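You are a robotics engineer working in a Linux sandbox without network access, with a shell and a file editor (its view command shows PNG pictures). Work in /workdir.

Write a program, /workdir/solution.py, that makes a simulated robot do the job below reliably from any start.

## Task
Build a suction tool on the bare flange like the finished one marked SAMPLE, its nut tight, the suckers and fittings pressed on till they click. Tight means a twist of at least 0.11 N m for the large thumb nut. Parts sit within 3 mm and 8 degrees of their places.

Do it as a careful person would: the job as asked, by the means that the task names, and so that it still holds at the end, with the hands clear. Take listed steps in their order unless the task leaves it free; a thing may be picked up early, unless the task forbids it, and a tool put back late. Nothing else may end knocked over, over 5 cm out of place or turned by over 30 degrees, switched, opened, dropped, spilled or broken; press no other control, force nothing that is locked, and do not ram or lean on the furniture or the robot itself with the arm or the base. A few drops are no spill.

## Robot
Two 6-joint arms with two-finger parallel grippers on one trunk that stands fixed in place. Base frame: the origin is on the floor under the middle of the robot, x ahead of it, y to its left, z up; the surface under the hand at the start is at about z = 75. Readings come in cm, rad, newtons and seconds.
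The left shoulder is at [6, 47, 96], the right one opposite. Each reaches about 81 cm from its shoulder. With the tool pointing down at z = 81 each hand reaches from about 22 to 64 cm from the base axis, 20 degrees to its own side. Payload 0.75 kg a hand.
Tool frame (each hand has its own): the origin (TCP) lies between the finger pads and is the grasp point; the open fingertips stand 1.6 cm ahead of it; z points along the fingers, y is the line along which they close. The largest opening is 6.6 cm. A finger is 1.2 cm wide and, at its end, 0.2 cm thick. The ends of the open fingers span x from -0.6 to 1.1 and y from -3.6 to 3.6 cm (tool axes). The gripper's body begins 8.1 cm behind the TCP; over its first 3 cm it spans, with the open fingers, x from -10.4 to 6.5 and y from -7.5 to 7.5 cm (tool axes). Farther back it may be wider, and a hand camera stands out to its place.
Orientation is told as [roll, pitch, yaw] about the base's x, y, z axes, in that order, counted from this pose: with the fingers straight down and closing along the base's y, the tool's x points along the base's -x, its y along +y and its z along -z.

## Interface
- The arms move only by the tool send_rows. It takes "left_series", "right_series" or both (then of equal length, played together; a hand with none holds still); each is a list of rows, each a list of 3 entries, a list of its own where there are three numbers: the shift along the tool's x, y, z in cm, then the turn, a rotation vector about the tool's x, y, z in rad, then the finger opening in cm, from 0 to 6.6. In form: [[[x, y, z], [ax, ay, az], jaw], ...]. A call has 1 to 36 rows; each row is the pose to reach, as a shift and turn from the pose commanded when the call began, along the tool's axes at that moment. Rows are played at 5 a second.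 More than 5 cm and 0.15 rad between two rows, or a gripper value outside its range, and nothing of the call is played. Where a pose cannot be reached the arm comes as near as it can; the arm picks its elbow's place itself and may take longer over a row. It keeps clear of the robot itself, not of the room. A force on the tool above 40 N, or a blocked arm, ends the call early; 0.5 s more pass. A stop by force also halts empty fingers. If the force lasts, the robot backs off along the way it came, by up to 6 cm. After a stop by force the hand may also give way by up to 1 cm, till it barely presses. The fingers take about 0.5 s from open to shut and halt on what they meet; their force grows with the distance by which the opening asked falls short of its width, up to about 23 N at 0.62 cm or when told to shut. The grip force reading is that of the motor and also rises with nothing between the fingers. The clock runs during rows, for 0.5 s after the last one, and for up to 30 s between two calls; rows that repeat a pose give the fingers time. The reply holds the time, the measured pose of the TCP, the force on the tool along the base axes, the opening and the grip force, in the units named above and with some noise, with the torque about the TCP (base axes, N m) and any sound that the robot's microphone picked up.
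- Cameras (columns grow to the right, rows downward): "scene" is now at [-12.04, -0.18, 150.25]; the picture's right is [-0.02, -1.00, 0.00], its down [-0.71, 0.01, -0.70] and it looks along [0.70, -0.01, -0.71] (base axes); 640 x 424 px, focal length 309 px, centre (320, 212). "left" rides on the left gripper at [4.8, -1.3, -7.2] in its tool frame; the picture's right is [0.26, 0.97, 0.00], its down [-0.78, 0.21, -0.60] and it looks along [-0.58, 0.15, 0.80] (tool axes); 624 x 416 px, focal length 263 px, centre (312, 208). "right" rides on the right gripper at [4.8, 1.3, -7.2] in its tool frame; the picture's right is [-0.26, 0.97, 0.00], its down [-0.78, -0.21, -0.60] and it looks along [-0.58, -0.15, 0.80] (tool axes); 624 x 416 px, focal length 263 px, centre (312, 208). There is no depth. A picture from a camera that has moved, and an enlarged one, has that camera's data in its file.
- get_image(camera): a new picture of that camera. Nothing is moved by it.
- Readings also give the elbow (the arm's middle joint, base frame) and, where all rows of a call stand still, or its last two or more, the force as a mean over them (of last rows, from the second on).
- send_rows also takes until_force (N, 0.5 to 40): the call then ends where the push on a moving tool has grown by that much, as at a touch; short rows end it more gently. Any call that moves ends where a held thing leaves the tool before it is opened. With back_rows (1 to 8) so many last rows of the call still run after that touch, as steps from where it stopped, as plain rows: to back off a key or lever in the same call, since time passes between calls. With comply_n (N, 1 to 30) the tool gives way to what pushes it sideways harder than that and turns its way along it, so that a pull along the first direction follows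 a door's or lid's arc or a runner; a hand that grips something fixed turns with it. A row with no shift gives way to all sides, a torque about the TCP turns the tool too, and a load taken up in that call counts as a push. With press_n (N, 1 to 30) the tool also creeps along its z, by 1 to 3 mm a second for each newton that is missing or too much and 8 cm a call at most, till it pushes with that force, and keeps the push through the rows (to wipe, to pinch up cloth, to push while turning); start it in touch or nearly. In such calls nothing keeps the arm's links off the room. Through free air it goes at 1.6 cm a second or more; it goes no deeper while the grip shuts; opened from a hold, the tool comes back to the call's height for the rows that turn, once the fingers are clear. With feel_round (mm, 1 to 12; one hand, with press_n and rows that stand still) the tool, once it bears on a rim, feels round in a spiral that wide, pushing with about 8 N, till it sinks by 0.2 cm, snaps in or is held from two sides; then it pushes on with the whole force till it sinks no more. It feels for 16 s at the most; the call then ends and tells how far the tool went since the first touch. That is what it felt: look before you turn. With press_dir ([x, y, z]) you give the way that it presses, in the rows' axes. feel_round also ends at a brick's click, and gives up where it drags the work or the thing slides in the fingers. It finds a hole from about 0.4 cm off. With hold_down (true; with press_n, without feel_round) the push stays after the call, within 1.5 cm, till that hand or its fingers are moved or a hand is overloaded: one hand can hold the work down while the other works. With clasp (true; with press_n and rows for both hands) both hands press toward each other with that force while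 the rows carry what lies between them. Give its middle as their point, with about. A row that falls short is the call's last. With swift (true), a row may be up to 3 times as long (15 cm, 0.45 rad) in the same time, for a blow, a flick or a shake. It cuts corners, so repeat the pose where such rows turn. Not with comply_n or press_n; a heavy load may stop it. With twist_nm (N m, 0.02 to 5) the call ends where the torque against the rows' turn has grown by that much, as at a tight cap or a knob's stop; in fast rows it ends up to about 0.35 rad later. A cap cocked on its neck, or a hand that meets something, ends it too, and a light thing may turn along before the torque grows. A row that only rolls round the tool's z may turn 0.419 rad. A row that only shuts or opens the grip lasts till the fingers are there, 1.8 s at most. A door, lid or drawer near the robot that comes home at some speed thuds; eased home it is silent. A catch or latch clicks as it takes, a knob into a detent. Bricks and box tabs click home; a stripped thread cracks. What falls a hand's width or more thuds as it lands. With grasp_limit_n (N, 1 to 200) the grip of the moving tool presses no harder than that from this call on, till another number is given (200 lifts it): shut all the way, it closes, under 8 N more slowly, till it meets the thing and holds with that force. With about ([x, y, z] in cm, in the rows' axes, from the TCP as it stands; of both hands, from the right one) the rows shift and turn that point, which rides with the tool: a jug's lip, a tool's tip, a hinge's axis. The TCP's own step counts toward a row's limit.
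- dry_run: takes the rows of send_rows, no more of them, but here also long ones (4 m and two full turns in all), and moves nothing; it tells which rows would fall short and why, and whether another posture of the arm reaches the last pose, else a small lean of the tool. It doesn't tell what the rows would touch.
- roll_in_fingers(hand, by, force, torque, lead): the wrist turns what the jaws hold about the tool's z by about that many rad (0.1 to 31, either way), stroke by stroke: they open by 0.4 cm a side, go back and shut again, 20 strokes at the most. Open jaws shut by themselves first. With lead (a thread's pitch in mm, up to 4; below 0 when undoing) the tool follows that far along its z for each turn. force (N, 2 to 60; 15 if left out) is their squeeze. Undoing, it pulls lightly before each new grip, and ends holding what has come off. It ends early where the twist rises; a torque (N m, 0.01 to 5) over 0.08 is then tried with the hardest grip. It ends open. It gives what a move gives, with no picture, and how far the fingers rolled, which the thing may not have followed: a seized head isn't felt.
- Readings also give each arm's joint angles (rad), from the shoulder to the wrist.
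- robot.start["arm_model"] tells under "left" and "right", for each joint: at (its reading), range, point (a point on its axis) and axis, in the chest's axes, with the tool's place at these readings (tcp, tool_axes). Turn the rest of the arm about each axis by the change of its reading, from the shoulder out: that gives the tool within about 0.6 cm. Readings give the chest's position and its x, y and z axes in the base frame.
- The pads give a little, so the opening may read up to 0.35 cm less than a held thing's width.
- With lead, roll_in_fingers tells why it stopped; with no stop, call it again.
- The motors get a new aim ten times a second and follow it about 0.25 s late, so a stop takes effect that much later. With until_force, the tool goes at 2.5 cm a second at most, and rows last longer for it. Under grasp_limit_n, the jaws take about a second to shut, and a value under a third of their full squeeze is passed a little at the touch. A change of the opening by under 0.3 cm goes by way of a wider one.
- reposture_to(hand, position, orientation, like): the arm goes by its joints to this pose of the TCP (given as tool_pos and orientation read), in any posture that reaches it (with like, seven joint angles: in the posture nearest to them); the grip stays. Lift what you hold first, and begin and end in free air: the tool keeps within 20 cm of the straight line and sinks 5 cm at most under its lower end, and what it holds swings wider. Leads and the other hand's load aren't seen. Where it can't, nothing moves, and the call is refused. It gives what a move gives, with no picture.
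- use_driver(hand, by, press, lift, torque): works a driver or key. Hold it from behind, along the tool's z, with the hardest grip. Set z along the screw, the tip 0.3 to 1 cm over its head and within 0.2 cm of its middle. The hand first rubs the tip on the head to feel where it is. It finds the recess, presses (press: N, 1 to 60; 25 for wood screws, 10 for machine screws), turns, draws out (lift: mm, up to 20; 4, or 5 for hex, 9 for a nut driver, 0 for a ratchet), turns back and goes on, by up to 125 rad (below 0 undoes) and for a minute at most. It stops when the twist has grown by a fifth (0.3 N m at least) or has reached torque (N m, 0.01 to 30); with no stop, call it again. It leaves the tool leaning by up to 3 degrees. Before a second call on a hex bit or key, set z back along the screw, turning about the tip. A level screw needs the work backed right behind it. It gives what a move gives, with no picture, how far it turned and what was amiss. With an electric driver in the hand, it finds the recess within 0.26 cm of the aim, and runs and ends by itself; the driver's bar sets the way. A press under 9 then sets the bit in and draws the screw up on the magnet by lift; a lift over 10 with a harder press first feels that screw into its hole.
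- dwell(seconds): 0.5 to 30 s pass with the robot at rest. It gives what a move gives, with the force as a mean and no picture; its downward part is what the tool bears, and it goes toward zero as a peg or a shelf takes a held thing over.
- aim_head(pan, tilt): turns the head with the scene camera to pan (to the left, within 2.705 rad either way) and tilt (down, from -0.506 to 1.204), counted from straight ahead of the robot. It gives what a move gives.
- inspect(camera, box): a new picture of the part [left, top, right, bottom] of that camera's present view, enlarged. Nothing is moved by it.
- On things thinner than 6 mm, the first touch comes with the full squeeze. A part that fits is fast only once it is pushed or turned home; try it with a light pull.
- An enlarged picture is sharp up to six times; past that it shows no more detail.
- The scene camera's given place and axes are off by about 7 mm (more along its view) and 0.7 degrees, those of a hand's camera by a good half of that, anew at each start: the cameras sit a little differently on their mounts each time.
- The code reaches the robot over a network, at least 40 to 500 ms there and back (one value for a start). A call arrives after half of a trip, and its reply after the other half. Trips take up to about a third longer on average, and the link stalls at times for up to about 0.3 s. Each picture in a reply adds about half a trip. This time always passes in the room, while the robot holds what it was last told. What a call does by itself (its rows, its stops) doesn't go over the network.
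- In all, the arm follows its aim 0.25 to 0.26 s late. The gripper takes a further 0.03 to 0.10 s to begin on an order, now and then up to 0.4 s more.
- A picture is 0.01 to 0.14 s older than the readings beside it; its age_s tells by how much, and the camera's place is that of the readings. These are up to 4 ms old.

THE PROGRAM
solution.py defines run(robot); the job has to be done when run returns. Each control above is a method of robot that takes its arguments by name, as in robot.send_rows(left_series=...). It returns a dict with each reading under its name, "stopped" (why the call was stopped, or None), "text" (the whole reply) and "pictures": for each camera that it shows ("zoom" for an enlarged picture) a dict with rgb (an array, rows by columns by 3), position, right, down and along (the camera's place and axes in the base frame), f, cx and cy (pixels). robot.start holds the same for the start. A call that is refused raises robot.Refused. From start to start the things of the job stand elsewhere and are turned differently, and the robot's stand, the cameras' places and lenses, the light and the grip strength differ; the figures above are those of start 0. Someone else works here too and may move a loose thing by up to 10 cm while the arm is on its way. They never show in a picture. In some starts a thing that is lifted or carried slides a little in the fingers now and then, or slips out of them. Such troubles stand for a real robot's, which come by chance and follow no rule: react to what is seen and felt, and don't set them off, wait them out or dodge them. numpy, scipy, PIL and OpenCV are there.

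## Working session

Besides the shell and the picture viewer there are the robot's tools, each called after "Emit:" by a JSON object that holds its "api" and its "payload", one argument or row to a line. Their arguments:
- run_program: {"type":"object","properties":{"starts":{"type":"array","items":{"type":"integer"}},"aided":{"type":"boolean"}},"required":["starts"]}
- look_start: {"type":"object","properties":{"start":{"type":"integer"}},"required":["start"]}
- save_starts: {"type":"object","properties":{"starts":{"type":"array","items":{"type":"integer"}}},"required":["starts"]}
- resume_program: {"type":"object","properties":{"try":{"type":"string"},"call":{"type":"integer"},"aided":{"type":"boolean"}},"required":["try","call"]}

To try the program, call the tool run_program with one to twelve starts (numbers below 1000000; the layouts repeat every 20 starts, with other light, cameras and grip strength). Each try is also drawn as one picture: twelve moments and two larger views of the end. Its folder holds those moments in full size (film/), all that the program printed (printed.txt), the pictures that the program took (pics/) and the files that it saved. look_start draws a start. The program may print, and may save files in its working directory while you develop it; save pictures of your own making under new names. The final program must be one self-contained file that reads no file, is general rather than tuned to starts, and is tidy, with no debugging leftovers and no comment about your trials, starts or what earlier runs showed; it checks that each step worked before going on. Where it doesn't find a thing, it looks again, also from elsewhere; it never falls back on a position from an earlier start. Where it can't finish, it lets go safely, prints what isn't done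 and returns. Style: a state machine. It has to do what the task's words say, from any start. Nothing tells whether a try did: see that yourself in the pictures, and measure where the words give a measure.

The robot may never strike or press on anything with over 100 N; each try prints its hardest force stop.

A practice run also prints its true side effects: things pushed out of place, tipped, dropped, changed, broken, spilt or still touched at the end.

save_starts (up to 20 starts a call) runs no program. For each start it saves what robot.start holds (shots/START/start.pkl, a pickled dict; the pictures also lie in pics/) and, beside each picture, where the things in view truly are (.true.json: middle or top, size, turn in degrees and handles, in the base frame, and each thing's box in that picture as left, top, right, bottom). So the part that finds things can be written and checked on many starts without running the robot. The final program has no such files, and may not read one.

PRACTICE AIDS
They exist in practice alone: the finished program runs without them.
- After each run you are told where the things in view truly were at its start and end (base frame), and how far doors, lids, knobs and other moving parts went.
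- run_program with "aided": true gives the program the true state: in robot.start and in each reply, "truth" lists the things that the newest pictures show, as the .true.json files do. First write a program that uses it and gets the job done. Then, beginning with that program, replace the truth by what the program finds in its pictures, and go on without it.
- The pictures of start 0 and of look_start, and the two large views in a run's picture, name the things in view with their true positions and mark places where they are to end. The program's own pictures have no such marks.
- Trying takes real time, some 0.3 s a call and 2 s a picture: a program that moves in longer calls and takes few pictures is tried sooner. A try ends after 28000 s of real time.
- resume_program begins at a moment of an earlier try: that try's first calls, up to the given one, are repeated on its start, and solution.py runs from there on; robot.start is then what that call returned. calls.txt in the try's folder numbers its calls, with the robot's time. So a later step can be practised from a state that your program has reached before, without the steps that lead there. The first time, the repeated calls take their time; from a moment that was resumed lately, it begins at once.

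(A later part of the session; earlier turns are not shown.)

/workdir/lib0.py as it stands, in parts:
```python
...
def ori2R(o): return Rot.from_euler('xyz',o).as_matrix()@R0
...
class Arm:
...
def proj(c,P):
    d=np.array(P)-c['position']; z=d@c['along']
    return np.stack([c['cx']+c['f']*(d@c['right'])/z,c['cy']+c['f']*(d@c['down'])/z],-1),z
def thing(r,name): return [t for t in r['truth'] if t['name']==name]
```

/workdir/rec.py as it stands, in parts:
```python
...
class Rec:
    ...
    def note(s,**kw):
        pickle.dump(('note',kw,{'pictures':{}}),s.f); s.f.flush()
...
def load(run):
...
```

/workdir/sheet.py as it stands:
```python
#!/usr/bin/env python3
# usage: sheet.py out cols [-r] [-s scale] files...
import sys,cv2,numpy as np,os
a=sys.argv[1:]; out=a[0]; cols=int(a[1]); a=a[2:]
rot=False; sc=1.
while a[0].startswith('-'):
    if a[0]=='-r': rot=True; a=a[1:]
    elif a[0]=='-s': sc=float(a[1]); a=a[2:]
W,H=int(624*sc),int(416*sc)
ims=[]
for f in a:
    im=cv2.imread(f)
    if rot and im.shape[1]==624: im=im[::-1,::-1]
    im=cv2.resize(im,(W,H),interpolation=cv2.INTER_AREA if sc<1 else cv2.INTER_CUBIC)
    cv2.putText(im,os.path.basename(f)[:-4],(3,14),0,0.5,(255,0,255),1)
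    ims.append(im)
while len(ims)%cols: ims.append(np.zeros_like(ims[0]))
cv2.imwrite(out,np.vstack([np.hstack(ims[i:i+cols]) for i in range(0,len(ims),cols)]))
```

```bash
cd /workdir; ls runs; head -62 runs/004*/printed.txt
```

```text
002_start1
003_start0
004_start17
004_start7
==> runs/004_start17/printed.txt <==
6.6 6.61 0.0
4.5 4.5 0.0
2.7 2.7 0.0
1.5 1.49 0.0
0 0.0 25.8
[41.7  0.3 78.9]
0 [47.8  0.3 87.9] [36.87, 6.28, 85.14] [-0.194, -0.124, 0.621] [3.8, -5.9, -2.5] [0.97, 0.546, 0.0, 1.508, -0.159, 0.901, 1.665]
0 [47.9  0.3 87.9] [36.93, 6.35, 85.15] [-0.192, -0.122, 0.623] [4.3, -5.9, -3.2] [0.969, 0.546, 0.0, 1.508, -0.159, 0.902, 1.665]
0 [48.   0.3 87.9] [36.99, 6.41, 85.17] [-0.192, -0.122, 0.625] [3.8, -6.1, -2.4] [0.967, 0.545, 0.0, 1.508, -0.157, 0.902, 1.665]
0 [48.1  0.3 87.9] [37.04, 6.45, 85.19] [-0.192, -0.122, 0.627] [3.2, -6.1, -2.6] [0.965, 0.545, 0.0, 1.508, -0.157, 0.902, 1.665]
0 [48.2  0.3 87.9] [37.08, 6.51, 85.21] [-0.192, -0.122, 0.627] [3.2, -6.9, -2.7] [0.963, 0.545, 0.0, 1.508, -0.157, 0.902, 1.663]
0 [48.3  0.3 87.9] [37.2, 6.6, 85.22] [-0.192, -0.122, 0.627] [2.5, -3.8, -3.2] [0.962, 0.545, 0.0, 1.51, -0.155, 0.902, 1.66]
0 [48.4  0.3 87.9] [37.21, 6.61, 85.24] [-0.192, -0.122, 0.627] [2.4, -4.3, -2.7] [0.962, 0.543, 0.0, 1.51, -0.155, 0.902, 1.66]
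0 [48.5  0.3 87.9] [37.31, 6.71, 85.24] [-0.192, -0.122, 0.627] [2.2, -4.1, -2.9] [0.958, 0.543, 0.0, 1.51, -0.155, 0.902, 1.656]
0 [48.4  0.3 87.9] [37.31, 6.71, 85.25] [-0.192, -0.122, 0.627] [1.3, -3.4, -3.0] [0.958, 0.543, 0.0, 1.51, -0.155, 0.902, 1.656]
0 [48.3  0.3 87.9] [37.32, 6.71, 85.27] [-0.194, -0.122, 0.627] [2.5, -4.3, -2.5] [0.958, 0.543, 0.0, 1.51, -0.155, 0.902, 1.656]
0 [48.2  0.3 87.9] [37.32, 6.71, 85.28] [-0.194, -0.122, 0.627] [3.7, -4.0, -3.2] [0.958, 0.543, 0.0, 1.51, -0.155, 0.902, 1.656]
0 [48.1  0.3 87.9] [37.31, 6.71, 85.29] [-0.194, -0.122, 0.627] [3.4, -4.6, -2.0] [0.958, 0.543, 0.0, 1.51, -0.155, 0.902, 1.656]
0 [48.   0.3 87.9] [37.29, 6.69, 85.31] [-0.194, -0.122, 0.627] [3.6, -3.9, -1.4] [0.958, 0.541, 0.0, 1.51, -0.155, 0.902, 1.656]
0 [47.9  0.3 87.9] [37.23, 6.63, 85.32] [-0.193, -0.122, 0.629] [3.5, -4.1, -1.7] [0.96, 0.541, 0.0, 1.51, -0.155, 0.902, 1.66]
0 [47.8  0.3 87.9] [37.15, 6.55, 85.33] [-0.193, -0.12, 0.629] [3.0, -4.6, -1.1] [0.962, 0.541, 0.0, 1.51, -0.155, 0.902, 1.663]
0 [47.7  0.3 87.9] [37.14, 6.54, 85.34] [-0.193, -0.12, 0.629] [2.7, -4.1, -2.3] [0.963, 0.541, 0.0, 1.51, -0.155, 0.902, 1.663]
0 [47.6  0.3 87.9] [37.02, 6.49, 85.36] [-0.195, -0.12, 0.629] [3.5, -3.4, -2.5] [0.965, 0.541, 0.0, 1.51, -0.155, 0.902, 1.665]
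0 [47.5  0.3 87.9] [36.92, 6.4, 85.38] [-0.195, -0.12, 0.629] [3.7, -3.4, -1.7] [0.969, 0.541, 0.0, 1.51, -0.157, 0.902, 1.669]
1 [47.5  0.4 87.9] [36.91, 6.39, 85.38] [-0.195, -0.122, 0.629] [4.4, -5.5, -0.7] [0.969, 0.541, 0.0, 1.51, -0.157, 0.902, 1.67]
1 [47.5  0.5 87.9] [36.88, 6.41, 85.35] [-0.195, -0.122, 0.629] [5.8, -7.2, -1.4] [0.969, 0.539, 0.0, 1.511, -0.157, 0.902, 1.67]
1 [47.5  0.6 87.9] [36.76, 6.55, 85.14] [-0.192, -0.122, 0.627] [4.9, -6.1, -1.9] [0.969, 0.539, 0.0, 1.52, -0.157, 0.897, 1.67]
1 [47.5  0.7 87.9] [36.72, 6.6, 85.15] [-0.192, -0.122, 0.627] [6.6, -7.4, -2.3] [0.969, 0.536, 0.0, 1.524, -0.159, 0.897, 1.67]
1 [47.5  0.8 87.9] [36.61, 6.73, 85.18] [-0.192, -0.122, 0.629] [6.4, -7.6, -2.1] [0.969, 0.532, 0.0, 1.532, -0.159, 0.894, 1.674]
1 [47.5  0.9 87.9] [36.59, 6.73, 85.15] [-0.192, -0.122, 0.629] [7.5, -7.3, -2.0] [0.97, 0.532, 0.0, 1.534, -0.159, 0.892, 1.674]
1 [47.5  1.  87.9] [36.55, 6.79, 85.07] [-0.192, -0.122, 0.629] [5.8, -7.5, -1.2] [0.97, 0.531, 0.0, 1.538, -0.159, 0.888, 1.674]
1 [47.5  1.1 87.9] [36.49, 6.89, 85.11] [-0.192, -0.122, 0.627] [6.4, -8.1, -1.6] [0.97, 0.527, 0.0, 1.543, -0.161, 0.887, 1.674]
1 [47.5  1.  87.9] [36.46, 6.92, 85.07] [-0.192, -0.122, 0.627] [4.1, -5.1, -2.3] [0.97, 0.525, 0.0, 1.546, -0.161, 0.885, 1.674]
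1 [47.5  0.9 87.9] [36.45, 6.93, 85.08] [-0.192, -0.122, 0.627] [2.1, -2.1, -3.3] [0.97, 0.525, 0.0, 1.546, -0.161, 0.887, 1.674]
1 [47.5  0.8 87.9] [36.42, 6.97, 85.09] [-0.189, -0.122, 0.627] [-0.9, 1.6, -2.4] [0.97, 0.525, 0.0, 1.546, -0.161, 0.888, 1.674]
1 [47.5  0.7 87.9] [36.45, 6.91, 85.17] [-0.19, -0.122, 0.628] [-2.0, 3.5, -2.0] [0.97, 0.525, 0.0, 1.543, -0.161, 0.892, 1.674]
1 [47.5  0.6 87.9] [36.52, 6.81, 85.35] [-0.194, -0.122, 0.628] [-2.0, 4.0, -1.8] [0.97, 0.525, 0.0, 1.538, -0.161, 0.895, 1.674]
1 [47.5  0.5 87.9] [36.61, 6.71, 85.52] [-0.195, -0.122, 0.628] [-4.0, 4.5, -2.0] [0.97, 0.525, 0.0, 1.531, -0.161, 0.897, 1.674]
1 [47.5  0.4 87.9] [36.71, 6.57, 85.7] [-0.201, -0.122, 0.63] [-2.8, 5.9, -0.4] [0.97, 0.525, 0.0, 1.525, -0.161, 0.899, 1.674]
1 [47.5  0.3 87.9] [36.75, 6.5, 85.8] [-0.201, -0.122, 0.63] [-3.9, 5.8, 0.0] [0.97, 0.525, 0.0, 1.522, -0.161, 0.902, 1.674]
1 [47.5  0.2 87.9] [36.82, 6.41, 85.93] [-0.202, -0.122, 0.63] [-3.8, 7.1, -0.3] [0.97, 0.525, 0.0, 1.517, -0.161, 0.906, 1.674]
1 [47.5  0.1 87.9] [36.9, 6.31, 86.07] [-0.206, -0.122, 0.632] [-5.7, 6.2, 0.2] [0.97, 0.527, 0.0, 1.51, -0.161, 0.909, 1.674]
2 [47.5  0.1 88. ] [36.91, 6.3, 86.07] [-0.206, -0.122, 0.632] [-3.4, 4.5, 0.2] [0.97, 0.527, 0.0, 1.508, -0.161, 0.909, 1.674]
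2 [47.5  0.1 88.1] [36.88, 6.34, 86.07] [-0.203, -0.122, 0.632] [-5.0, 5.8, 0.5] [0.97, 0.527, 0.0, 1.508, -0.159, 0.913, 1.674]
2 [47.5  0.1 88.2] [36.86, 6.36, 86.07] [-0.201, -0.124, 0.632] [-4.2, 5.7, -0.7] [0.97, 0.527, 0.0, 1.508, -0.159, 0.915, 1.674]
2 [47.5  0.1 88.3] [36.83, 6.39, 86.06] [-0.197, -0.124, 0.632] [-1.8, 3.5, -1.6] [0.97, 0.527, 0.0, 1.506, -0.159, 0.918, 1.674]
2 [47.5  0.1 88.4] [36.81, 6.41, 86.07] [-0.196, -0.124, 0.632] [-0.7, 2.7, -0.8] [0.97, 0.527, 0.0, 1.506, -0.159, 0.92, 1.674]
2 [47.5  0.1 88.5] [36.8, 6.4, 86.08] [-0.196, -0.122, 0.632] [0.5, 0.2, -2.3] [0.97, 0.527, 0.0, 1.506, -0.159, 0.922, 1.674]
2 [47.5  0.1 88.6] [36.79, 6.42, 86.09] [-0.194, -0.122, 0.632] [-1.1, 2.6, -1.7] [0.97, 0.527, 0.0, 1.506, -0.159, 0.923, 1.674]
2 [47.5  0.1 88.7] [36.78, 6.46, 86.11] [-0.194, -0.124, 0.632] [0.1, 1.5, -1.8] [0.97, 0.527, 0.0, 1.504, -0.159, 0.925, 1.674]
2 [47.5  0.1 88.6] [36.79, 6.44, 86.13] [-0.194, -0.122, 0.632] [0.7, -0.1, -2.0] [0.972, 0.527, 0.0, 1.504, -0.159, 0.925, 1.674]
2 [47.5  0.1 88.5] [36.8, 6.42, 86.15] [-0.196, -0.122, 0.632] [0.4, -0.5, -1.2] [0.972, 0.527, 0.0, 1.504, -0.159, 0.923, 1.674]
2 [47.5  0.1 88.4] [36.81, 6.37, 86.17] [-0.196, -0.122, 0.632] [-0.1, 1.4, -0.9] [0.972, 0.527, 0.0, 1.504, -0.159, 0.923, 1.674]
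2 [47.5  0.1 88.3] [36.83, 6.33, 86.18] [-0.199, -0.122, 0.632] [-2.7, 4.8, -0.1] [0.972, 0.527, 0.0, 1.504, -0.159, 0.92, 1.674]
2 [47.5  0.1 88.2] [36.84, 6.31, 86.2] [-0.199, -0.122, 0.632] [-3.1, 4.0, -0.2] [0.972, 0.527, 0.0, 1.504, -0.159, 0.92, 1.674]
2 [47.5  0.1 88.1] [36.88, 6.22, 86.22] [-0.203, -0.122, 0.632] [-3.8, 5.2, 0.8] [0.972, 0.527, 0.0, 1.503, -0.159, 0.918, 1.674]
2 [47.5  0.1 88. ] [36.91, 6.17, 86.23] [-0.204, -0.122, 0.632] [-4.4, 5.1, 0.5] [0.972, 0.527, 0.0, 1.503, -0.159, 0.916, 1.674]
2 [47.5  0.1 87.9] [36.95, 6.14, 86.24] [-0.209, -0.123, 0.632] [-1.0, 2.0, 1.2] [0.972, 0.527, 0.0, 1.503, -0.159, 0.911, 1.674]
2 [47.5  0.1 87.8] [36.93, 6.14, 86.14] [-0.208, -0.123, 0.632] [-2.7, 4.2, 1.3] [0.972, 0.529, 0.0, 1.503, -0.159, 0.911, 1.674]
2 [47.5  0.1 87.7] [36.94, 6.1, 86.03] [-0.208, -0.122, 0.63] [-2.4, 3.6, 1.2] [0.972, 0.532, 0.0, 1.503, -0.159, 0.908, 1.674]

==> runs/004_start7/printed.txt <==
6.6 6.6 0.2
4.5 4.5 0.0
2.7 2.7 0.1
1.5 1.5 0.0
0 0.0 23.3
[36.7  2.4 78.9]
0 [42.8  2.4 87.9] [39.88, 6.6, 83.05] [-0.182, -0.038, 0.233] [3.4, -3.5, -3.1] [0.853, 0.635, 0.0, 1.417, 0.065, 0.911, 1.049]
0 [42.9  2.4 87.9] [39.96, 6.65, 83.08] [-0.181, -0.039, 0.237] [3.0, -3.1, -3.1] [0.852, 0.635, 0.0, 1.417, 0.065, 0.911, 1.049]
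0 [43.   2.4 87.9] [40.05, 6.7, 83.09] [-0.183, -0.039, 0.239] [1.4, -2.9, -2.8] [0.85, 0.635, 0.0, 1.417, 0.066, 0.911, 1.049]
0 [43.1  2.4 87.9] [40.05, 6.78, 83.11] [-0.181, -0.036, 0.241] [-0.6, -1.1, -1.5] [0.848, 0.635, 0.0, 1.417, 0.066, 0.913, 1.049]
0 [43.2  2.4 87.9] [40.14, 6.88, 83.11] [-0.18, -0.036, 0.243] [-2.4, 0.9, -1.8] [0.846, 0.635, 0.0, 1.417, 0.066, 0.915, 1.049]
0 [43.3  2.4 87.9] [40.2, 6.9, 83.15] [-0.18, -0.035, 0.243] [-2.7, 2.6, -1.8] [0.845, 0.635, 0.0, 1.415, 0.066, 0.916, 1.047]
0 [43.4  2.4 87.9] [40.25, 6.95, 83.17] [-0.18, -0.035, 0.243] [-3.5, 2.3, -2.2] [0.843, 0.634, 0.0, 1.415, 0.068, 0.918, 1.045]
0 [43.5  2.4 87.9] [40.45, 7.02, 83.28] [-0.182, -0.037, 0.243] [-3.6, 3.1, -2.6] [0.84, 0.634, 0.0, 1.412, 0.068, 0.92, 1.042]
0 [43.4  2.4 87.9] [40.47, 7.01, 83.31] [-0.182, -0.037, 0.244] [-2.7, 2.7, -2.1] [0.84, 0.634, 0.0, 1.41, 0.068, 0.92, 1.042]
0 [43.3  2.4 87.9] [40.5, 6.98, 83.33] [-0.183, -0.037, 0.244] [1.0, -1.2, -1.0] [0.84, 0.634, 0.0, 1.41, 0.068, 0.918, 1.042]
0 [43.2  2.4 87.9] [40.58, 7.07, 83.34] [-0.18, -0.044, 0.243] [-0.5, 0.5, -1.4] [0.84, 0.634, 0.0, 1.41, 0.059, 0.92, 1.045]
0 [43.1  2.4 87.9] [40.59, 7.06, 83.36] [-0.18, -0.044, 0.244] [2.0, -2.7, -1.4] [0.84, 0.634, 0.0, 1.41, 0.059, 0.92, 1.047]
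0 [43.   2.4 87.9] [40.58, 7.05, 83.37] [-0.181, -0.043, 0.246] [3.8, -2.0, -1.6] [0.84, 0.634, 0.0, 1.41, 0.059, 0.918, 1.049]
0 [42.9  2.4 87.9] [40.46, 6.89, 83.36] [-0.181, -0.043, 0.245] [2.7, -1.7, -0.6] [0.843, 0.634, 0.0, 1.41, 0.059, 0.916, 1.052]
0 [42.8  2.4 87.9] [40.48, 6.87, 83.37] [-0.183, -0.045, 0.244] [4.2, -2.6, -2.5] [0.843, 0.634, 0.0, 1.41, 0.059, 0.916, 1.052]
0 [42.7  2.4 87.9] [40.44, 6.84, 83.38] [-0.185, -0.045, 0.246] [5.4, -4.7, -1.5] [0.845, 0.632, 0.0, 1.412, 0.058, 0.915, 1.054]
0 [42.6  2.4 87.9] [40.32, 6.8, 83.35] [-0.185, -0.045, 0.246] [6.7, -6.7, -1.4] [0.848, 0.632, 0.0, 1.412, 0.058, 0.913, 1.058]
0 [42.5  2.4 87.9] [40.18, 6.82, 83.21] [-0.181, -0.044, 0.246] [6.5, -7.1, -2.0] [0.85, 0.632, 0.0, 1.419, 0.058, 0.909, 1.059]
1 [42.5  2.5 87.9] [40.09, 6.92, 83.07] [-0.18, -0.042, 0.246] [7.8, -8.0, -1.8] [0.85, 0.632, 0.0, 1.424, 0.058, 0.909, 1.059]
1 [42.5  2.6 87.9] [40.01, 6.97, 83.08] [-0.178, -0.042, 0.246] [7.4, -7.2, -2.6] [0.85, 0.628, 0.0, 1.428, 0.058, 0.908, 1.059]
1 [42.5  2.7 87.9] [40.0, 6.98, 83.08] [-0.178, -0.042, 0.246] [7.5, -6.6, -2.7] [0.85, 0.628, 0.0, 1.429, 0.058, 0.908, 1.059]
1 [42.5  2.8 87.9] [39.97, 7.01, 83.08] [-0.178, -0.042, 0.246] [6.4, -6.9, -2.8] [0.85, 0.627, 0.0, 1.431, 0.058, 0.906, 1.059]
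1 [42.5  2.9 87.9] [39.89, 7.12, 83.12] [-0.18, -0.043, 0.246] [5.7, -6.5, -2.1] [0.85, 0.623, 0.0, 1.44, 0.058, 0.902, 1.059]
1 [42.5  3.  87.9] [39.86, 7.15, 83.07] [-0.18, -0.043, 0.246] [7.1, -7.6, -2.1] [0.85, 0.623, 0.0, 1.442, 0.058, 0.901, 1.059]
1 [42.5  3.1 87.9] [39.83, 7.2, 83.01] [-0.178, -0.044, 0.246] [7.0, -8.0, -3.5] [0.85, 0.621, 0.0, 1.445, 0.058, 0.897, 1.059]
1 [42.5  3.2 87.9] [39.73, 7.32, 83.03] [-0.18, -0.043, 0.245] [5.5, -8.0, -2.5] [0.85, 0.616, 0.0, 1.454, 0.058, 0.894, 1.058]
1 [42.5  3.1 87.9] [39.73, 7.32, 83.04] [-0.18, -0.043, 0.245] [4.5, -4.1, -1.1] [0.85, 0.616, 0.0, 1.454, 0.058, 0.894, 1.058]
1 [42.5  3.  87.9] [39.72, 7.33, 83.05] [-0.178, -0.043, 0.244] [1.7, -1.5, -2.0] [0.85, 0.616, 0.0, 1.454, 0.058, 0.894, 1.058]
1 [42.5  2.9 87.9] [39.72, 7.33, 83.07] [-0.18, -0.044, 0.244] [1.5, -2.3, -1.2] [0.85, 0.616, 0.0, 1.454, 0.058, 0.894, 1.058]
1 [42.5  2.8 87.9] [39.7, 7.35, 83.08] [-0.178, -0.042, 0.245] [-0.7, 1.5, -2.5] [0.85, 0.616, 0.0, 1.454, 0.058, 0.897, 1.058]
1 [42.5  2.7 87.9] [39.66, 7.38, 83.08] [-0.175, -0.04, 0.244] [-1.0, 1.7, -3.1] [0.85, 0.614, 0.0, 1.454, 0.058, 0.901, 1.058]
1 [42.5  2.6 87.9] [39.77, 7.22, 83.31] [-0.178, -0.042, 0.244] [-2.8, 3.7, -0.8] [0.85, 0.614, 0.0, 1.445, 0.058, 0.904, 1.058]
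1 [42.5  2.5 87.9] [39.87, 7.11, 83.44] [-0.182, -0.044, 0.244] [-4.2, 4.5, -0.5] [0.85, 0.614, 0.0, 1.442, 0.058, 0.904, 1.058]
1 [42.5  2.4 87.9] [39.9, 7.07, 83.56] [-0.182, -0.044, 0.246] [-4.3, 5.1, -1.4] [0.85, 0.614, 0.0, 1.436, 0.058, 0.909, 1.059]
1 [42.5  2.3 87.9] [39.87, 7.01, 83.59] [-0.184, -0.044, 0.246] [-3.1, 5.7, -0.6] [0.852, 0.614, 0.0, 1.436, 0.056, 0.909, 1.061]
1 [42.5  2.2 87.9] [39.95, 6.9, 83.75] [-0.185, -0.045, 0.246] [-5.1, 5.4, 0.0] [0.852, 0.614, 0.0, 1.429, 0.056, 0.913, 1.061]
2 [42.5  2.2 88. ] [40.0, 6.84, 83.84] [-0.185, -0.045, 0.246] [-4.6, 5.3, -1.9] [0.852, 0.614, 0.0, 1.428, 0.056, 0.915, 1.063]
2 [42.5  2.2 88.1] [39.97, 6.85, 83.85] [-0.183, -0.045, 0.246] [0.6, 1.5, -0.6] [0.852, 0.614, 0.0, 1.426, 0.056, 0.916, 1.063]
2 [42.5  2.2 88.2] [39.96, 6.83, 83.85] [-0.183, -0.045, 0.246] [-1.4, 1.4, -1.2] [0.852, 0.614, 0.0, 1.426, 0.056, 0.918, 1.063]
2 [42.5  2.2 88.3] [39.92, 6.88, 83.87] [-0.182, -0.043, 0.246] [-1.6, 2.1, -1.1] [0.852, 0.614, 0.0, 1.426, 0.056, 0.92, 1.063]
2 [42.5  2.2 88.4] [39.92, 6.87, 83.88] [-0.182, -0.043, 0.246] [-0.5, 0.6, -1.4] [0.852, 0.614, 0.0, 1.426, 0.056, 0.92, 1.063]
2 [42.5  2.2 88.5] [39.88, 6.91, 83.88] [-0.178, -0.042, 0.246] [-1.8, 2.8, -1.6] [0.852, 0.614, 0.0, 1.426, 0.056, 0.925, 1.065]
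2 [42.5  2.2 88.6] [39.87, 6.91, 83.9] [-0.178, -0.042, 0.246] [-0.5, 0.4, -1.5] [0.852, 0.614, 0.0, 1.424, 0.056, 0.925, 1.065]
2 [42.5  2.2 88.7] [39.84, 6.92, 83.9] [-0.176, -0.042, 0.246] [-1.9, 3.2, -3.2] [0.853, 0.614, 0.0, 1.424, 0.056, 0.929, 1.065]
2 [42.5  2.2 88.6] [39.83, 6.92, 83.92] [-0.176, -0.042, 0.246] [-1.6, 2.6, -0.3] [0.853, 0.614, 0.0, 1.424, 0.056, 0.929, 1.065]
2 [42.5  2.2 88.5] [39.86, 6.87, 83.96] [-0.18, -0.044, 0.246] [0.8, -0.4, -1.0] [0.853, 0.614, 0.0, 1.422, 0.056, 0.925, 1.065]
2 [42.5  2.2 88.4] [39.87, 6.85, 83.97] [-0.18, -0.044, 0.246] [-2.5, 3.1, -0.9] [0.853, 0.614, 0.0, 1.422, 0.056, 0.925, 1.065]
2 [42.5  2.2 88.3] [39.89, 6.82, 83.99] [-0.181, -0.044, 0.246] [-2.3, 2.7, 0.1] [0.853, 0.614, 0.0, 1.422, 0.056, 0.923, 1.065]
2 [42.5  2.2 88.2] [39.94, 6.8, 84.01] [-0.183, -0.045, 0.246] [-3.5, 4.4, -0.7] [0.853, 0.614, 0.0, 1.422, 0.056, 0.923, 1.065]
2 [42.5  2.2 88.1] [39.96, 6.76, 84.02] [-0.185, -0.045, 0.246] [-5.0, 5.6, 0.3] [0.853, 0.614, 0.0, 1.421, 0.056, 0.922, 1.065]
2 [42.5  2.2 88. ] [39.98, 6.69, 84.04] [-0.188, -0.047, 0.246] [-1.6, 3.4, 0.5] [0.853, 0.614, 0.0, 1.421, 0.056, 0.918, 1.065]
2 [42.5  2.2 87.9] [40.06, 6.63, 84.05] [-0.192, -0.049, 0.246] [-3.5, 4.6, 1.1] [0.853, 0.614, 0.0, 1.421, 0.056, 0.915, 1.065]
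2 [42.5  2.2 87.8] [40.03, 6.63, 83.89] [-0.189, -0.049, 0.247] [-4.0, 6.6, 1.5] [0.853, 0.618, 0.0, 1.421, 0.056, 0.915, 1.065]
2 [42.5  2.2 87.7] [40.06, 6.59, 83.9] [-0.19, -0.049, 0.247] [-4.5, 5.6, 2.0] [0.853, 0.618, 0.0, 1.421, 0.056, 0.913, 1.065]
```

```bash
cd /workdir; cat > t1.py <<'E'
from rec import *
L=load('runs/004_start7')
known=set()
for i,(n,kw,r) in enumerate(L):
    if n=='send_rows':
        ex={k:v for k,v in r.items() if k not in known and k!='truth'}
        if i<3: known|=set(r); ex={}
        ex={k:v for k,v in ex.items() if 'allow' not in k}
        if ex or r['stopped']: print(i,r['stopped'],ex)
n,kw,r=[x for x in L if x[0]=='get_image'][0]; print(r['text'],r['taken'])
E
python3 t1.py | cut -c1-700; ls -l --time-style=full-iso runs/004_start*/{solution.py,printed.txt,film.png}; ls runs/004_start7/pics/*.png | xargs -n1 basename | tr '\n' ' '
```

```text
33 None {'left hand out of reach, approached as far as the arm can': 'row 18 (row 18: the arm is stretched; short by 1.0 cm and 0.14 rad)'}
39 None {'left hand out of reach, approached as far as the arm can': 'row 4 (row 4: the arm is stretched; short by 0.5 cm and 0.035 rad)'}
57 None {'left hand out of reach, approached as far as the arm can': "row 5 (row 5: the arm would meet the robot's body; short by 0.4 cm and 0.035 rad)"}
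124 None {'right hand out of reach, approached as far as the arm can': 'row 16 (row 16: the arm is stretched; short by 2.9 cm and 0.0 rad)'}
136 None {'right hand out of reach, approached as far as the arm can': 'row 14 (row 14: the arm is stretched; short by 0.6 cm and 0.07 rad)'}
142 None {'right hand out of reach, approached as far as the arm can': 'row 4 (row 4: the arm is stretched; short by 0.5 cm and 0.035 rad)'}
226 None {'right hand out of reach, approached as far as the arm can': 'row 16 (row 16: joint 6 at its end (1 is at the shoulder); short by 1.7 cm and 0.0 rad)'}
taken 
-rw-r--r-- 1 agent agent 1496373 1970-01-01 00:00:00.000000000 +0000 runs/004_start17/film.png
-rw-r--r-- 1 agent agent    7069 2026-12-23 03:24:02.016601030 +0000 runs/004_start17/printed.txt
-rw-r--r-- 1 agent agent    2556 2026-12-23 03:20:49.533898754 +0000 runs/004_start17/solution.py
-rw-r--r-- 1 agent agent 1508660 1970-01-01 00:00:00.000000000 +0000 runs/004_start7/film.png
-rw-r--r-- 1 agent agent    7020 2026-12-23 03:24:03.635017543 +0000 runs/004_start7/printed.txt
-rw-r--r-- 1 agent agent    2556 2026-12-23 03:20:47.980183539 +0000 runs/004_start7/solution.py
000_left.png 000_right.png 000_scene.png 004_right.png 005_zoom.png 007_right.png 008_zoom.png 010_right.png 011_zoom.png 014_right.png 015_zoom.png 017_right.png 018_zoom.png 023_left.png 026_left.png 027_zoom.png 029_left.png 030_zoom.png 033_left.png 034_zoom.png 036_left.png 037_zoom.png 040_left.png 041_zoom.png 043_left.png 044_zoom.png 046_left.png 048_zoom.png 050_left.png 051_zoom.png 054_left.png 055_zoom.png 057_left.png 058_zoom.png 061_left.png 062_zoom.png 064_left.png 065_zoom.png 068_left.png 069_zoom.png 071_left.png 072_zoom.png 075_left.png 076_zoom.png 078_left.png 079_zoom.png 146_right.png 147_zoom.png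 149_right.png 150_zoom.png 152_right.png 153_zoom.png 156_right.png 157_zoom.png 159_right.png 160_zoom.png 162_right.png 163_zoom.png 166_right.png 167_zoom.png 169_right.png 170_zoom.png 172_right.png 173_zoom.png 176_right.png 177_zoom.png 179_right.png 180_zoom.png 182_right.png 183_zoom.png 186_right.png 187_zoom.png 189_right.png 190_zoom.png 192_right.png 193_zoom.png 196_right.png 197_zoom.png 260_scene.png 261_zoom.png 263_scene.png 264_zoom.png 266_scene.png 267_zoom.png 270_right.png 271_zoom.png 273_right.png 274_zoom.png 276_right.png 278_zoom.png 
```

```bash
cd /workdir/runs/004_start7/pics; /workdir/sheet.py /workdir/v/a.png 3 004_right.png 010_right.png 017_right.png 005_zoom.png 011_zoom.png 018_zoom.png 261_zoom.png 264_zoom.png 267_zoom.png 271_zoom.png 274_zoom.png 278_zoom.png
```

```text
(no output)
```

View /workdir/v/a.png

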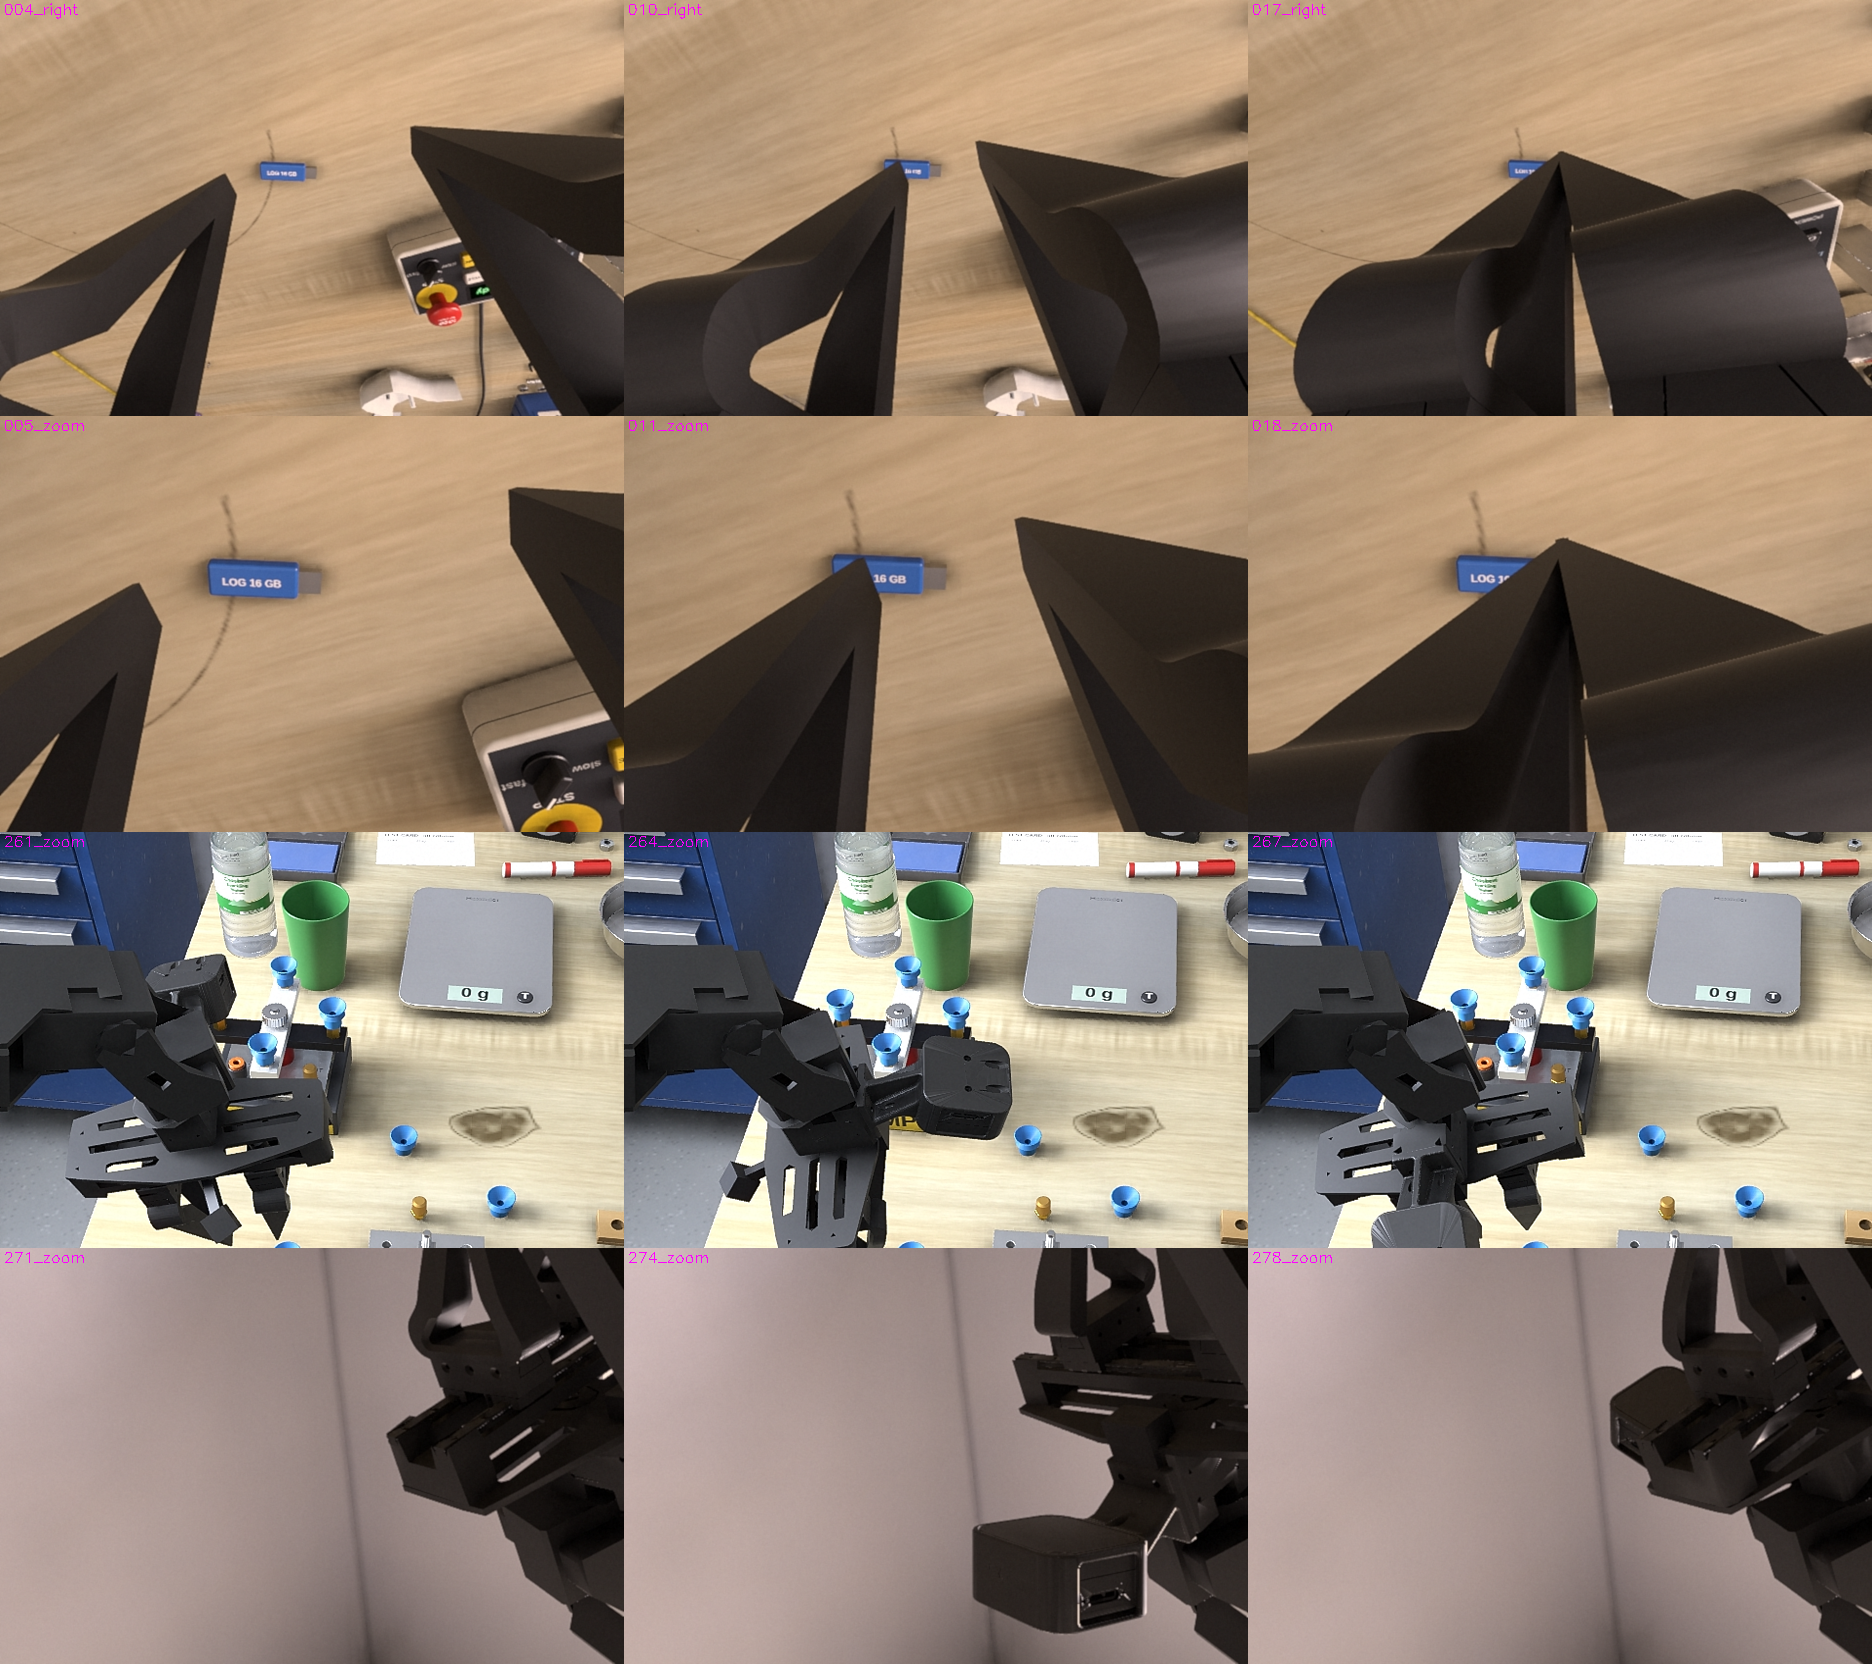

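```bash
cd /workdir; cat > vis0.py <<'E'
"""dev: parametric edge fitting"""
import numpy as np, cv2
from scipy.spatial.transform import Rotation as Rot
from scipy.spatial import ConvexHull
def pose(p=(0,0,0),R=None):
    T=np.eye(4); T[:3,3]=p
    if R is not None: T[:3,:3]=R
    return T
def rot(v): return cv2.Rodrigues(np.asarray(v,float))[0]
def rotvec(R): return Rot.from_matrix(R).as_rotvec()
def inv(T): return pose(-T[:3,:3].T@T[:3,3],T[:3,:3].T)
def app(T,P): return np.asarray(P,float)@T[:3,:3].T+T[:3,3]
def unit(v): return v/np.maximum(np.linalg.norm(v,axis=-1,keepdims=True),1e-12)
def nudge(T,x): return pose(T[:3,3]+x[:3],rot(x[3:6])@T[:3,:3])
class View:
    def __init__(s,c):
        s.rgb=c['rgb']; s.f=c['f']; s.c=np.array([c['cx'],c['cy']])-0.5
        R=np.array([c['right'],c['down'],c['along']]).T
        s.T=pose(c['position'],Rot.from_matrix(R).as_matrix()); s.file=c.get('file')
        s.img=cv2.GaussianBlur(np.sqrt(s.rgb.astype(np.float32)+10),(0,0),0.8)
    def proj(s,P):
        q=(np.asarray(P)-s.T[:3,3])@s.T[:3,:3]
        return s.c+s.f*q[...,:2]/np.maximum(q[...,2:],1e-3)
    def ray(s,uv):
        uv=np.asarray(uv,float); q=np.concatenate([(uv-s.c)/s.f,np.ones(uv.shape[:-1]+(1,))],-1)
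        return unit(q@s.T[:3,:3].T)
    def onplane(s,uv,z):
        d=s.ray(uv); return s.T[:3,3]+d*((z-s.T[2,3])/d[...,2:])
def loadview(f):
    import json
    c=json.load(open(f[:-4]+'.json')); c['rgb']=np.ascontiguousarray(cv2.imread(f)[...,::-1]); c['file']=f
    return View(c)
class Shape:
    def __init__(s): s.P=[];s.D=[];s.cones=[];s.clouds=[];s._h=None
    def line(s,a,b,n=12):
        a,b=np.array(a,float),np.array(b,float); t=(np.arange(n)+.5)[:,None]/n
        s.P.append(a+t*(b-a)); s.D.append(np.tile(unit(b-a),(n,1))); return s
    def poly(s,xy,z,n=12):
        for a,b in zip(xy,np.roll(xy,-1,0)): s.line([*a,z],[*b,z],n)
        return s
    def circle(s,r,z,at=(0,0),n=32):
        a=np.arange(n)*2*np.pi/n
        s.P.append(np.c_[at[0]+r*np.cos(a),at[1]+r*np.sin(a),np.full(n,z)]); s.D.append(np.c_[-np.sin(a),np.cos(a),0*a]); return s
    def prism(s,xy,z0,z1,n=12,nv=5,bottom=True):
        s.poly(xy,z1,n)
        if bottom: s.poly(xy,z0,n)
        for a in xy: s.line([*a,z0],[*a,z1],nv)
        s.clouds.append(np.array([[*a,z] for a in xy for z in(z0,z1)])); return s
    def lathe(s,prof,at=(0,0),skip=(),n=32):
        for i,(r,z) in enumerate(prof):
            if i not in skip: s.circle(r,z,at,n)
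        a=np.arange(24)*np.pi/12
        for (r0,z0),(r1,z1) in zip(prof,prof[1:]):
            if z1!=z0:
                s.cones.append((at,r0,z0,r1,z1))
                s.clouds.append(np.vstack([np.c_[at[0]+r*np.cos(a),at[1]+r*np.sin(a),0*a+z] for r,z in((r0,z0),(r1,z1))]))
        return s
    def edges(s,eye):
        P,D=list(s.P),list(s.D)
        for at,r0,z0,r1,z1 in s.cones:
            e=eye[:2]-at; d=np.hypot(*e); k=(r1-r0)/(z1-z0); c=(r0+k*(eye[2]-z0))/d
            for sg in(1,-1):
                a=np.arctan2(e[1],e[0])+sg*np.arccos(np.clip(c,-1,1)); u=np.array([np.cos(a),np.sin(a)])
                A,B=np.r_[at+r0*u,z0],np.r_[at+r1*u,z1]
                if abs(c)>.97: A,B=np.r_[at,z0*.6+z1*.4],np.r_[at,z0*.4+z1*.6]
                t=(np.arange(4)+.5)[:,None]/4; P.append(A+t*(B-A)); D.append(np.tile(unit(B-A),(4,1)))
        return np.vstack(P),np.vstack(D)
    def hides(s,eye,P,grow=-0.004):
        if s._h is None: s._h=[np.unique(ConvexHull(c).equations.round(6),axis=0) for c in s.clouds]
        hid=np.zeros(len(P),bool)
        for H in s._h:
            a=H[:,:3]@eye+H[:,3]-grow; b=(P-eye)@H[:,:3].T; b[abs(b)<1e-9]=1e-9
            t=-a/b
            hid|=np.where(b<0,t,0).max(1)<np.minimum(np.where(b>0,t,1).min(1),1)
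        return hid
def rect(a,b,at=(0,0)): return np.array([[a,b],[-a,b],[-a,-b],[a,-b]])+at
def ngon(r,n,at=(0,0),ph=0): a=ph+np.arange(n)*2*np.pi/n; return np.c_[r*np.cos(a),r*np.sin(a)]+at
def search(v,uv,n,rng):
    k=np.arange(-rng-1,rng+1.01,.5); t=n[:,::-1]*[1,-1]
    pr=0
    for o in(-2,-1,0,1,2):
        q=(uv+o*t)[:,None]+k[None,:,None]*n[:,None]
        pr=pr+cv2.remap(v.img,q.astype(np.float32),None,cv2.INTER_LINEAR,borderMode=cv2.BORDER_REPLICATE)/5
    g=np.linalg.norm(pr[:,2:]-pr[:,:-2],axis=2); k=k[1:-1]
    pk=(g[:,1:-1]>=g[:,:-2])&(g[:,1:-1]>g[:,2:])
    sc=np.where(pk,np.minimum(g[:,1:-1],0.8)*np.exp(-.5*(k[1:-1]/(rng*.6))**2),0)
    j=sc.argmax(1)+1; i=np.arange(len(uv))
    a,b,c=g[i,j-1],g[i,j],g[i,j+1]
    return k[j]+.5*np.clip((a-c)/(2*(a-2*b+c)-1e-9),-1,1),np.where(sc.max(1)>0,b,0)
def visible(v,S,T,mask=None):
    eye=app(inv(T),v.T[:3,3]); P,D=S.edges(eye)
    uv=v.proj(app(T,P)); t=unit(v.proj(app(T,P+.01*D))-uv); n=t[:,::-1]*[1,-1]
    h,w=v.rgb.shape[:2]
    ok=~S.hides(eye,P)&(uv>3).all(1)&(uv<[w-4,h-4]).all(1)
    if mask is not None:
        q=np.clip(uv.round().astype(int),0,[w-1,h-1]); ok&=~mask[q[:,1],q[:,0]]
    return uv,n,ok
def bundle(views,Ts,make,par,free,rngs=(16,10,6,4,3,2,2),masks=None,psig=(3,3,3,.3,.3,.3),gmin=.12):
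    par=dict(par); Ts=[T.copy() for T in Ts]; nv=len(views); nf=len(free)
    for rng in rngs:
        S=make(par); Sd=[make({**par,k:par[k]+1e-3}) for k in free]
        Js,ds=[],[]
        for i,(v,T) in enumerate(zip(views,Ts)):
            uv,n,ok=visible(v,S,T,None if masks is None else masks[i]); d,g=search(v,uv,n,rng); ok&=g>gmin
            eye=app(inv(T),v.T[:3,3]); P,_=S.edges(eye); J=np.zeros((len(P),6*nv+nf))
            for k in range(6): J[:,6*i+k]=((v.proj(app(nudge(T,np.eye(6)[k]*1e-4),P))-uv)*n).sum(1)/1e-4
            for k in range(nf): J[:,6*nv+k]=((v.proj(app(T,Sd[k].edges(eye)[0]))-uv)*n).sum(1)/1e-3
            ok&=abs(J).max(1)<1e4
            Js.append(J[ok]); ds.append(d[ok])
        J=np.vstack(Js); d=np.concatenate(ds); x=np.zeros(J.shape[1])
        L=np.diag(1/np.r_[np.tile(psig,nv),np.full(nf,.1)]**2)
        for it in range(8):
            r=d-J@x; sg=max(.5,rng*.5*.75**it); w=1/(1+(r/sg)**2)**2
            H=(J.T*w)@J+L; x=np.linalg.solve(H,(J.T*w)@d)
        Ts=[nudge(T,x[6*i:6*i+6]) for i,T in enumerate(Ts)]
        for k,f in enumerate(free): par[f]+=x[6*nv+k]
    sd=np.sqrt(np.diag(np.linalg.inv(H)))[6*nv:]
    return Ts,par,dict(med=np.median(abs(r)),inl=(abs(r)<.7).mean(),n=len(r),sd=dict(zip(free,sd)))
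def draw(v,S,T,mask=None,im=None,col=(255,0,255),sc=1):
    im=cv2.resize(v.rgb,None,fx=sc,fy=sc,interpolation=cv2.INTER_CUBIC) if im is None else im
    uv,n,ok=visible(v,S,T,mask)
    for p in uv[ok]: cv2.circle(im,tuple((((p+.5)*sc-.5)*16).round().astype(int)),12,col,-1,cv2.LINE_AA,4)
    return im
def sheet(ims,name,cols=3,sc=1):
    ims=[cv2.resize(i,(int(624*sc),int(416*sc)),interpolation=cv2.INTER_AREA) for i in ims]
    while len(ims)%cols: ims.append(0*ims[0])
    cv2.imwrite(name,np.vstack([np.hstack(ims[i:i+cols]) for i in range(0,len(ims),cols)])[...,::-1])
def shift_search(v,S,T,rad=60,mask=None,yaws=(0,),scales=(1,)):
    g=cv2.GaussianBlur(v.img,(0,0),2); gx=cv2.Sobel(g,-1,1,0)/8; gy=cv2.Sobel(g,-1,0,1)/8
    A=np.dstack([(gx*gx).sum(2),(gx*gy).sum(2),(gy*gy).sum(2)]); A/=(A[...,0]+A[...,2]+.01)[...,None]
    A=np.dstack([A[...,0]-A[...,2],2*A[...,1]])
    if mask is not None: A[mask]=0
    A=np.pad(A,((rad,rad),(rad,rad),(0,0))); best=(-1e9,)
    for y in yaws:
      for sc in scales:
        T2=nudge(T,np.r_[(T[:3,3]-v.T[:3,3])*(sc-1),0,0,y])
        uv,n,ok=visible(v,S,T2); acc=0
        for (u,w),(a,b) in zip(uv[ok].round().astype(int),n[ok]):
            acc=acc+A[w:w+2*rad+1:2,u:u+2*rad+1:2]@np.float32([a*a-b*b,2*a*b])
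        if ok.any() and acc.max()>best[0]:
            j,i=np.unravel_index(acc.argmax(),acc.shape); best=(acc.max(),T2,np.array([2*i-rad,2*j-rad]))
    _,T2,d=best; e=v.T[:3,3]
    T2[:3,3]=e+v.ray(v.proj(T2[:3,3])+d)*np.linalg.norm(T2[:3,3]-e)
    return T2
E
cat > solution.py <<'E'
import os,sys,time
sys.path.insert(0,'/workdir')
from lib0 import *
from rec import Rec
def go(A,p,R,n=2):
    for k in range(n):
        A.cp,A.cR=A.p,A.R
        A.go(p,R,step=4,hold=0)
def run(robot):
    robot=Rec(robot)
    L,Rt=Arm(robot,'left'),Arm(robot,'right')
    def zoom(cam,P,half,tag):
        c=robot.get_image(camera=cam)['pictures'][cam] if half>0 else zoom.c
        zoom.c=c
        uv,z=proj(c,P); hh=max(34.7,abs(half)*c['f']/z)
        uv=np.clip(uv,[hh*1.5,hh],[624-hh*1.5,416-hh])
        robot.note(tag=tag,P=list(P))
        robot.inspect(camera=cam,box=[int(uv[0]-hh*1.5),int(uv[1]-hh),int(uv[0]+hh*1.5),int(uv[1]+hh)])
    go(Rt,[30,-40,105],ori2R([0,0,0]),1); go(L,[30,40,105],ori2R([0,0,0]),1)
    for A,sg in((L,1),(Rt,-1)):
        for t in robot.start['truth']:
            if t['name'] not in('bare tool flange','red collar','black cross arm','white cross arm','large thumb nut','black hose fitting','brass silencer','blue sucker'): continue
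            P=np.array(t['centre'])
            if P[1]*sg<0: continue
            if t['name']=='blue sucker' and P[1]!=thing(robot.start,'blue sucker')[0]['centre'][1]: continue
            az=np.arctan2(P[1]-47*sg,P[0]-6); u=np.array([np.cos(az),np.sin(az),0])
            big='arm' in t['name'] or 'flange' in t['name']
            for pitch,back,h in((0.4,0,86.5 if not big else 89),(0,1,85),(-0.7,9,85),(-0.8,17,85)):
                go(A,np.r_[P[:2],h]-u*back,ori2R([0,pitch,az]))
                if not big: zoom(A.side,P,2.4,t['name']); continue
                zoom(A.side,P,6.5,t['name'])
                a=np.radians(t['yaw']); ex=np.array([np.cos(a),np.sin(a),0]); ey=np.array([-np.sin(a),np.cos(a),0])
                if 'arm' in t['name']:
                    zoom(A.side,P,-2.4,t['name']+' hole'); zoom(A.side,P+ex*5.6,-2.4,t['name']+' pin')
                else:
                    zoom(A.side,P+[0,0,2.3],-2.4,'post'); zoom(A.side,P+[0,0,-2.3]-ey*2.8+ex*3.6,-2.4,'port')
            go(A,np.r_[P[:2],92]-u*10,ori2R([0,0,az]),1)
        go(A,[30,40*sg,105],ori2R([0,0,0]),1)
E
```

```text
(no output)
```

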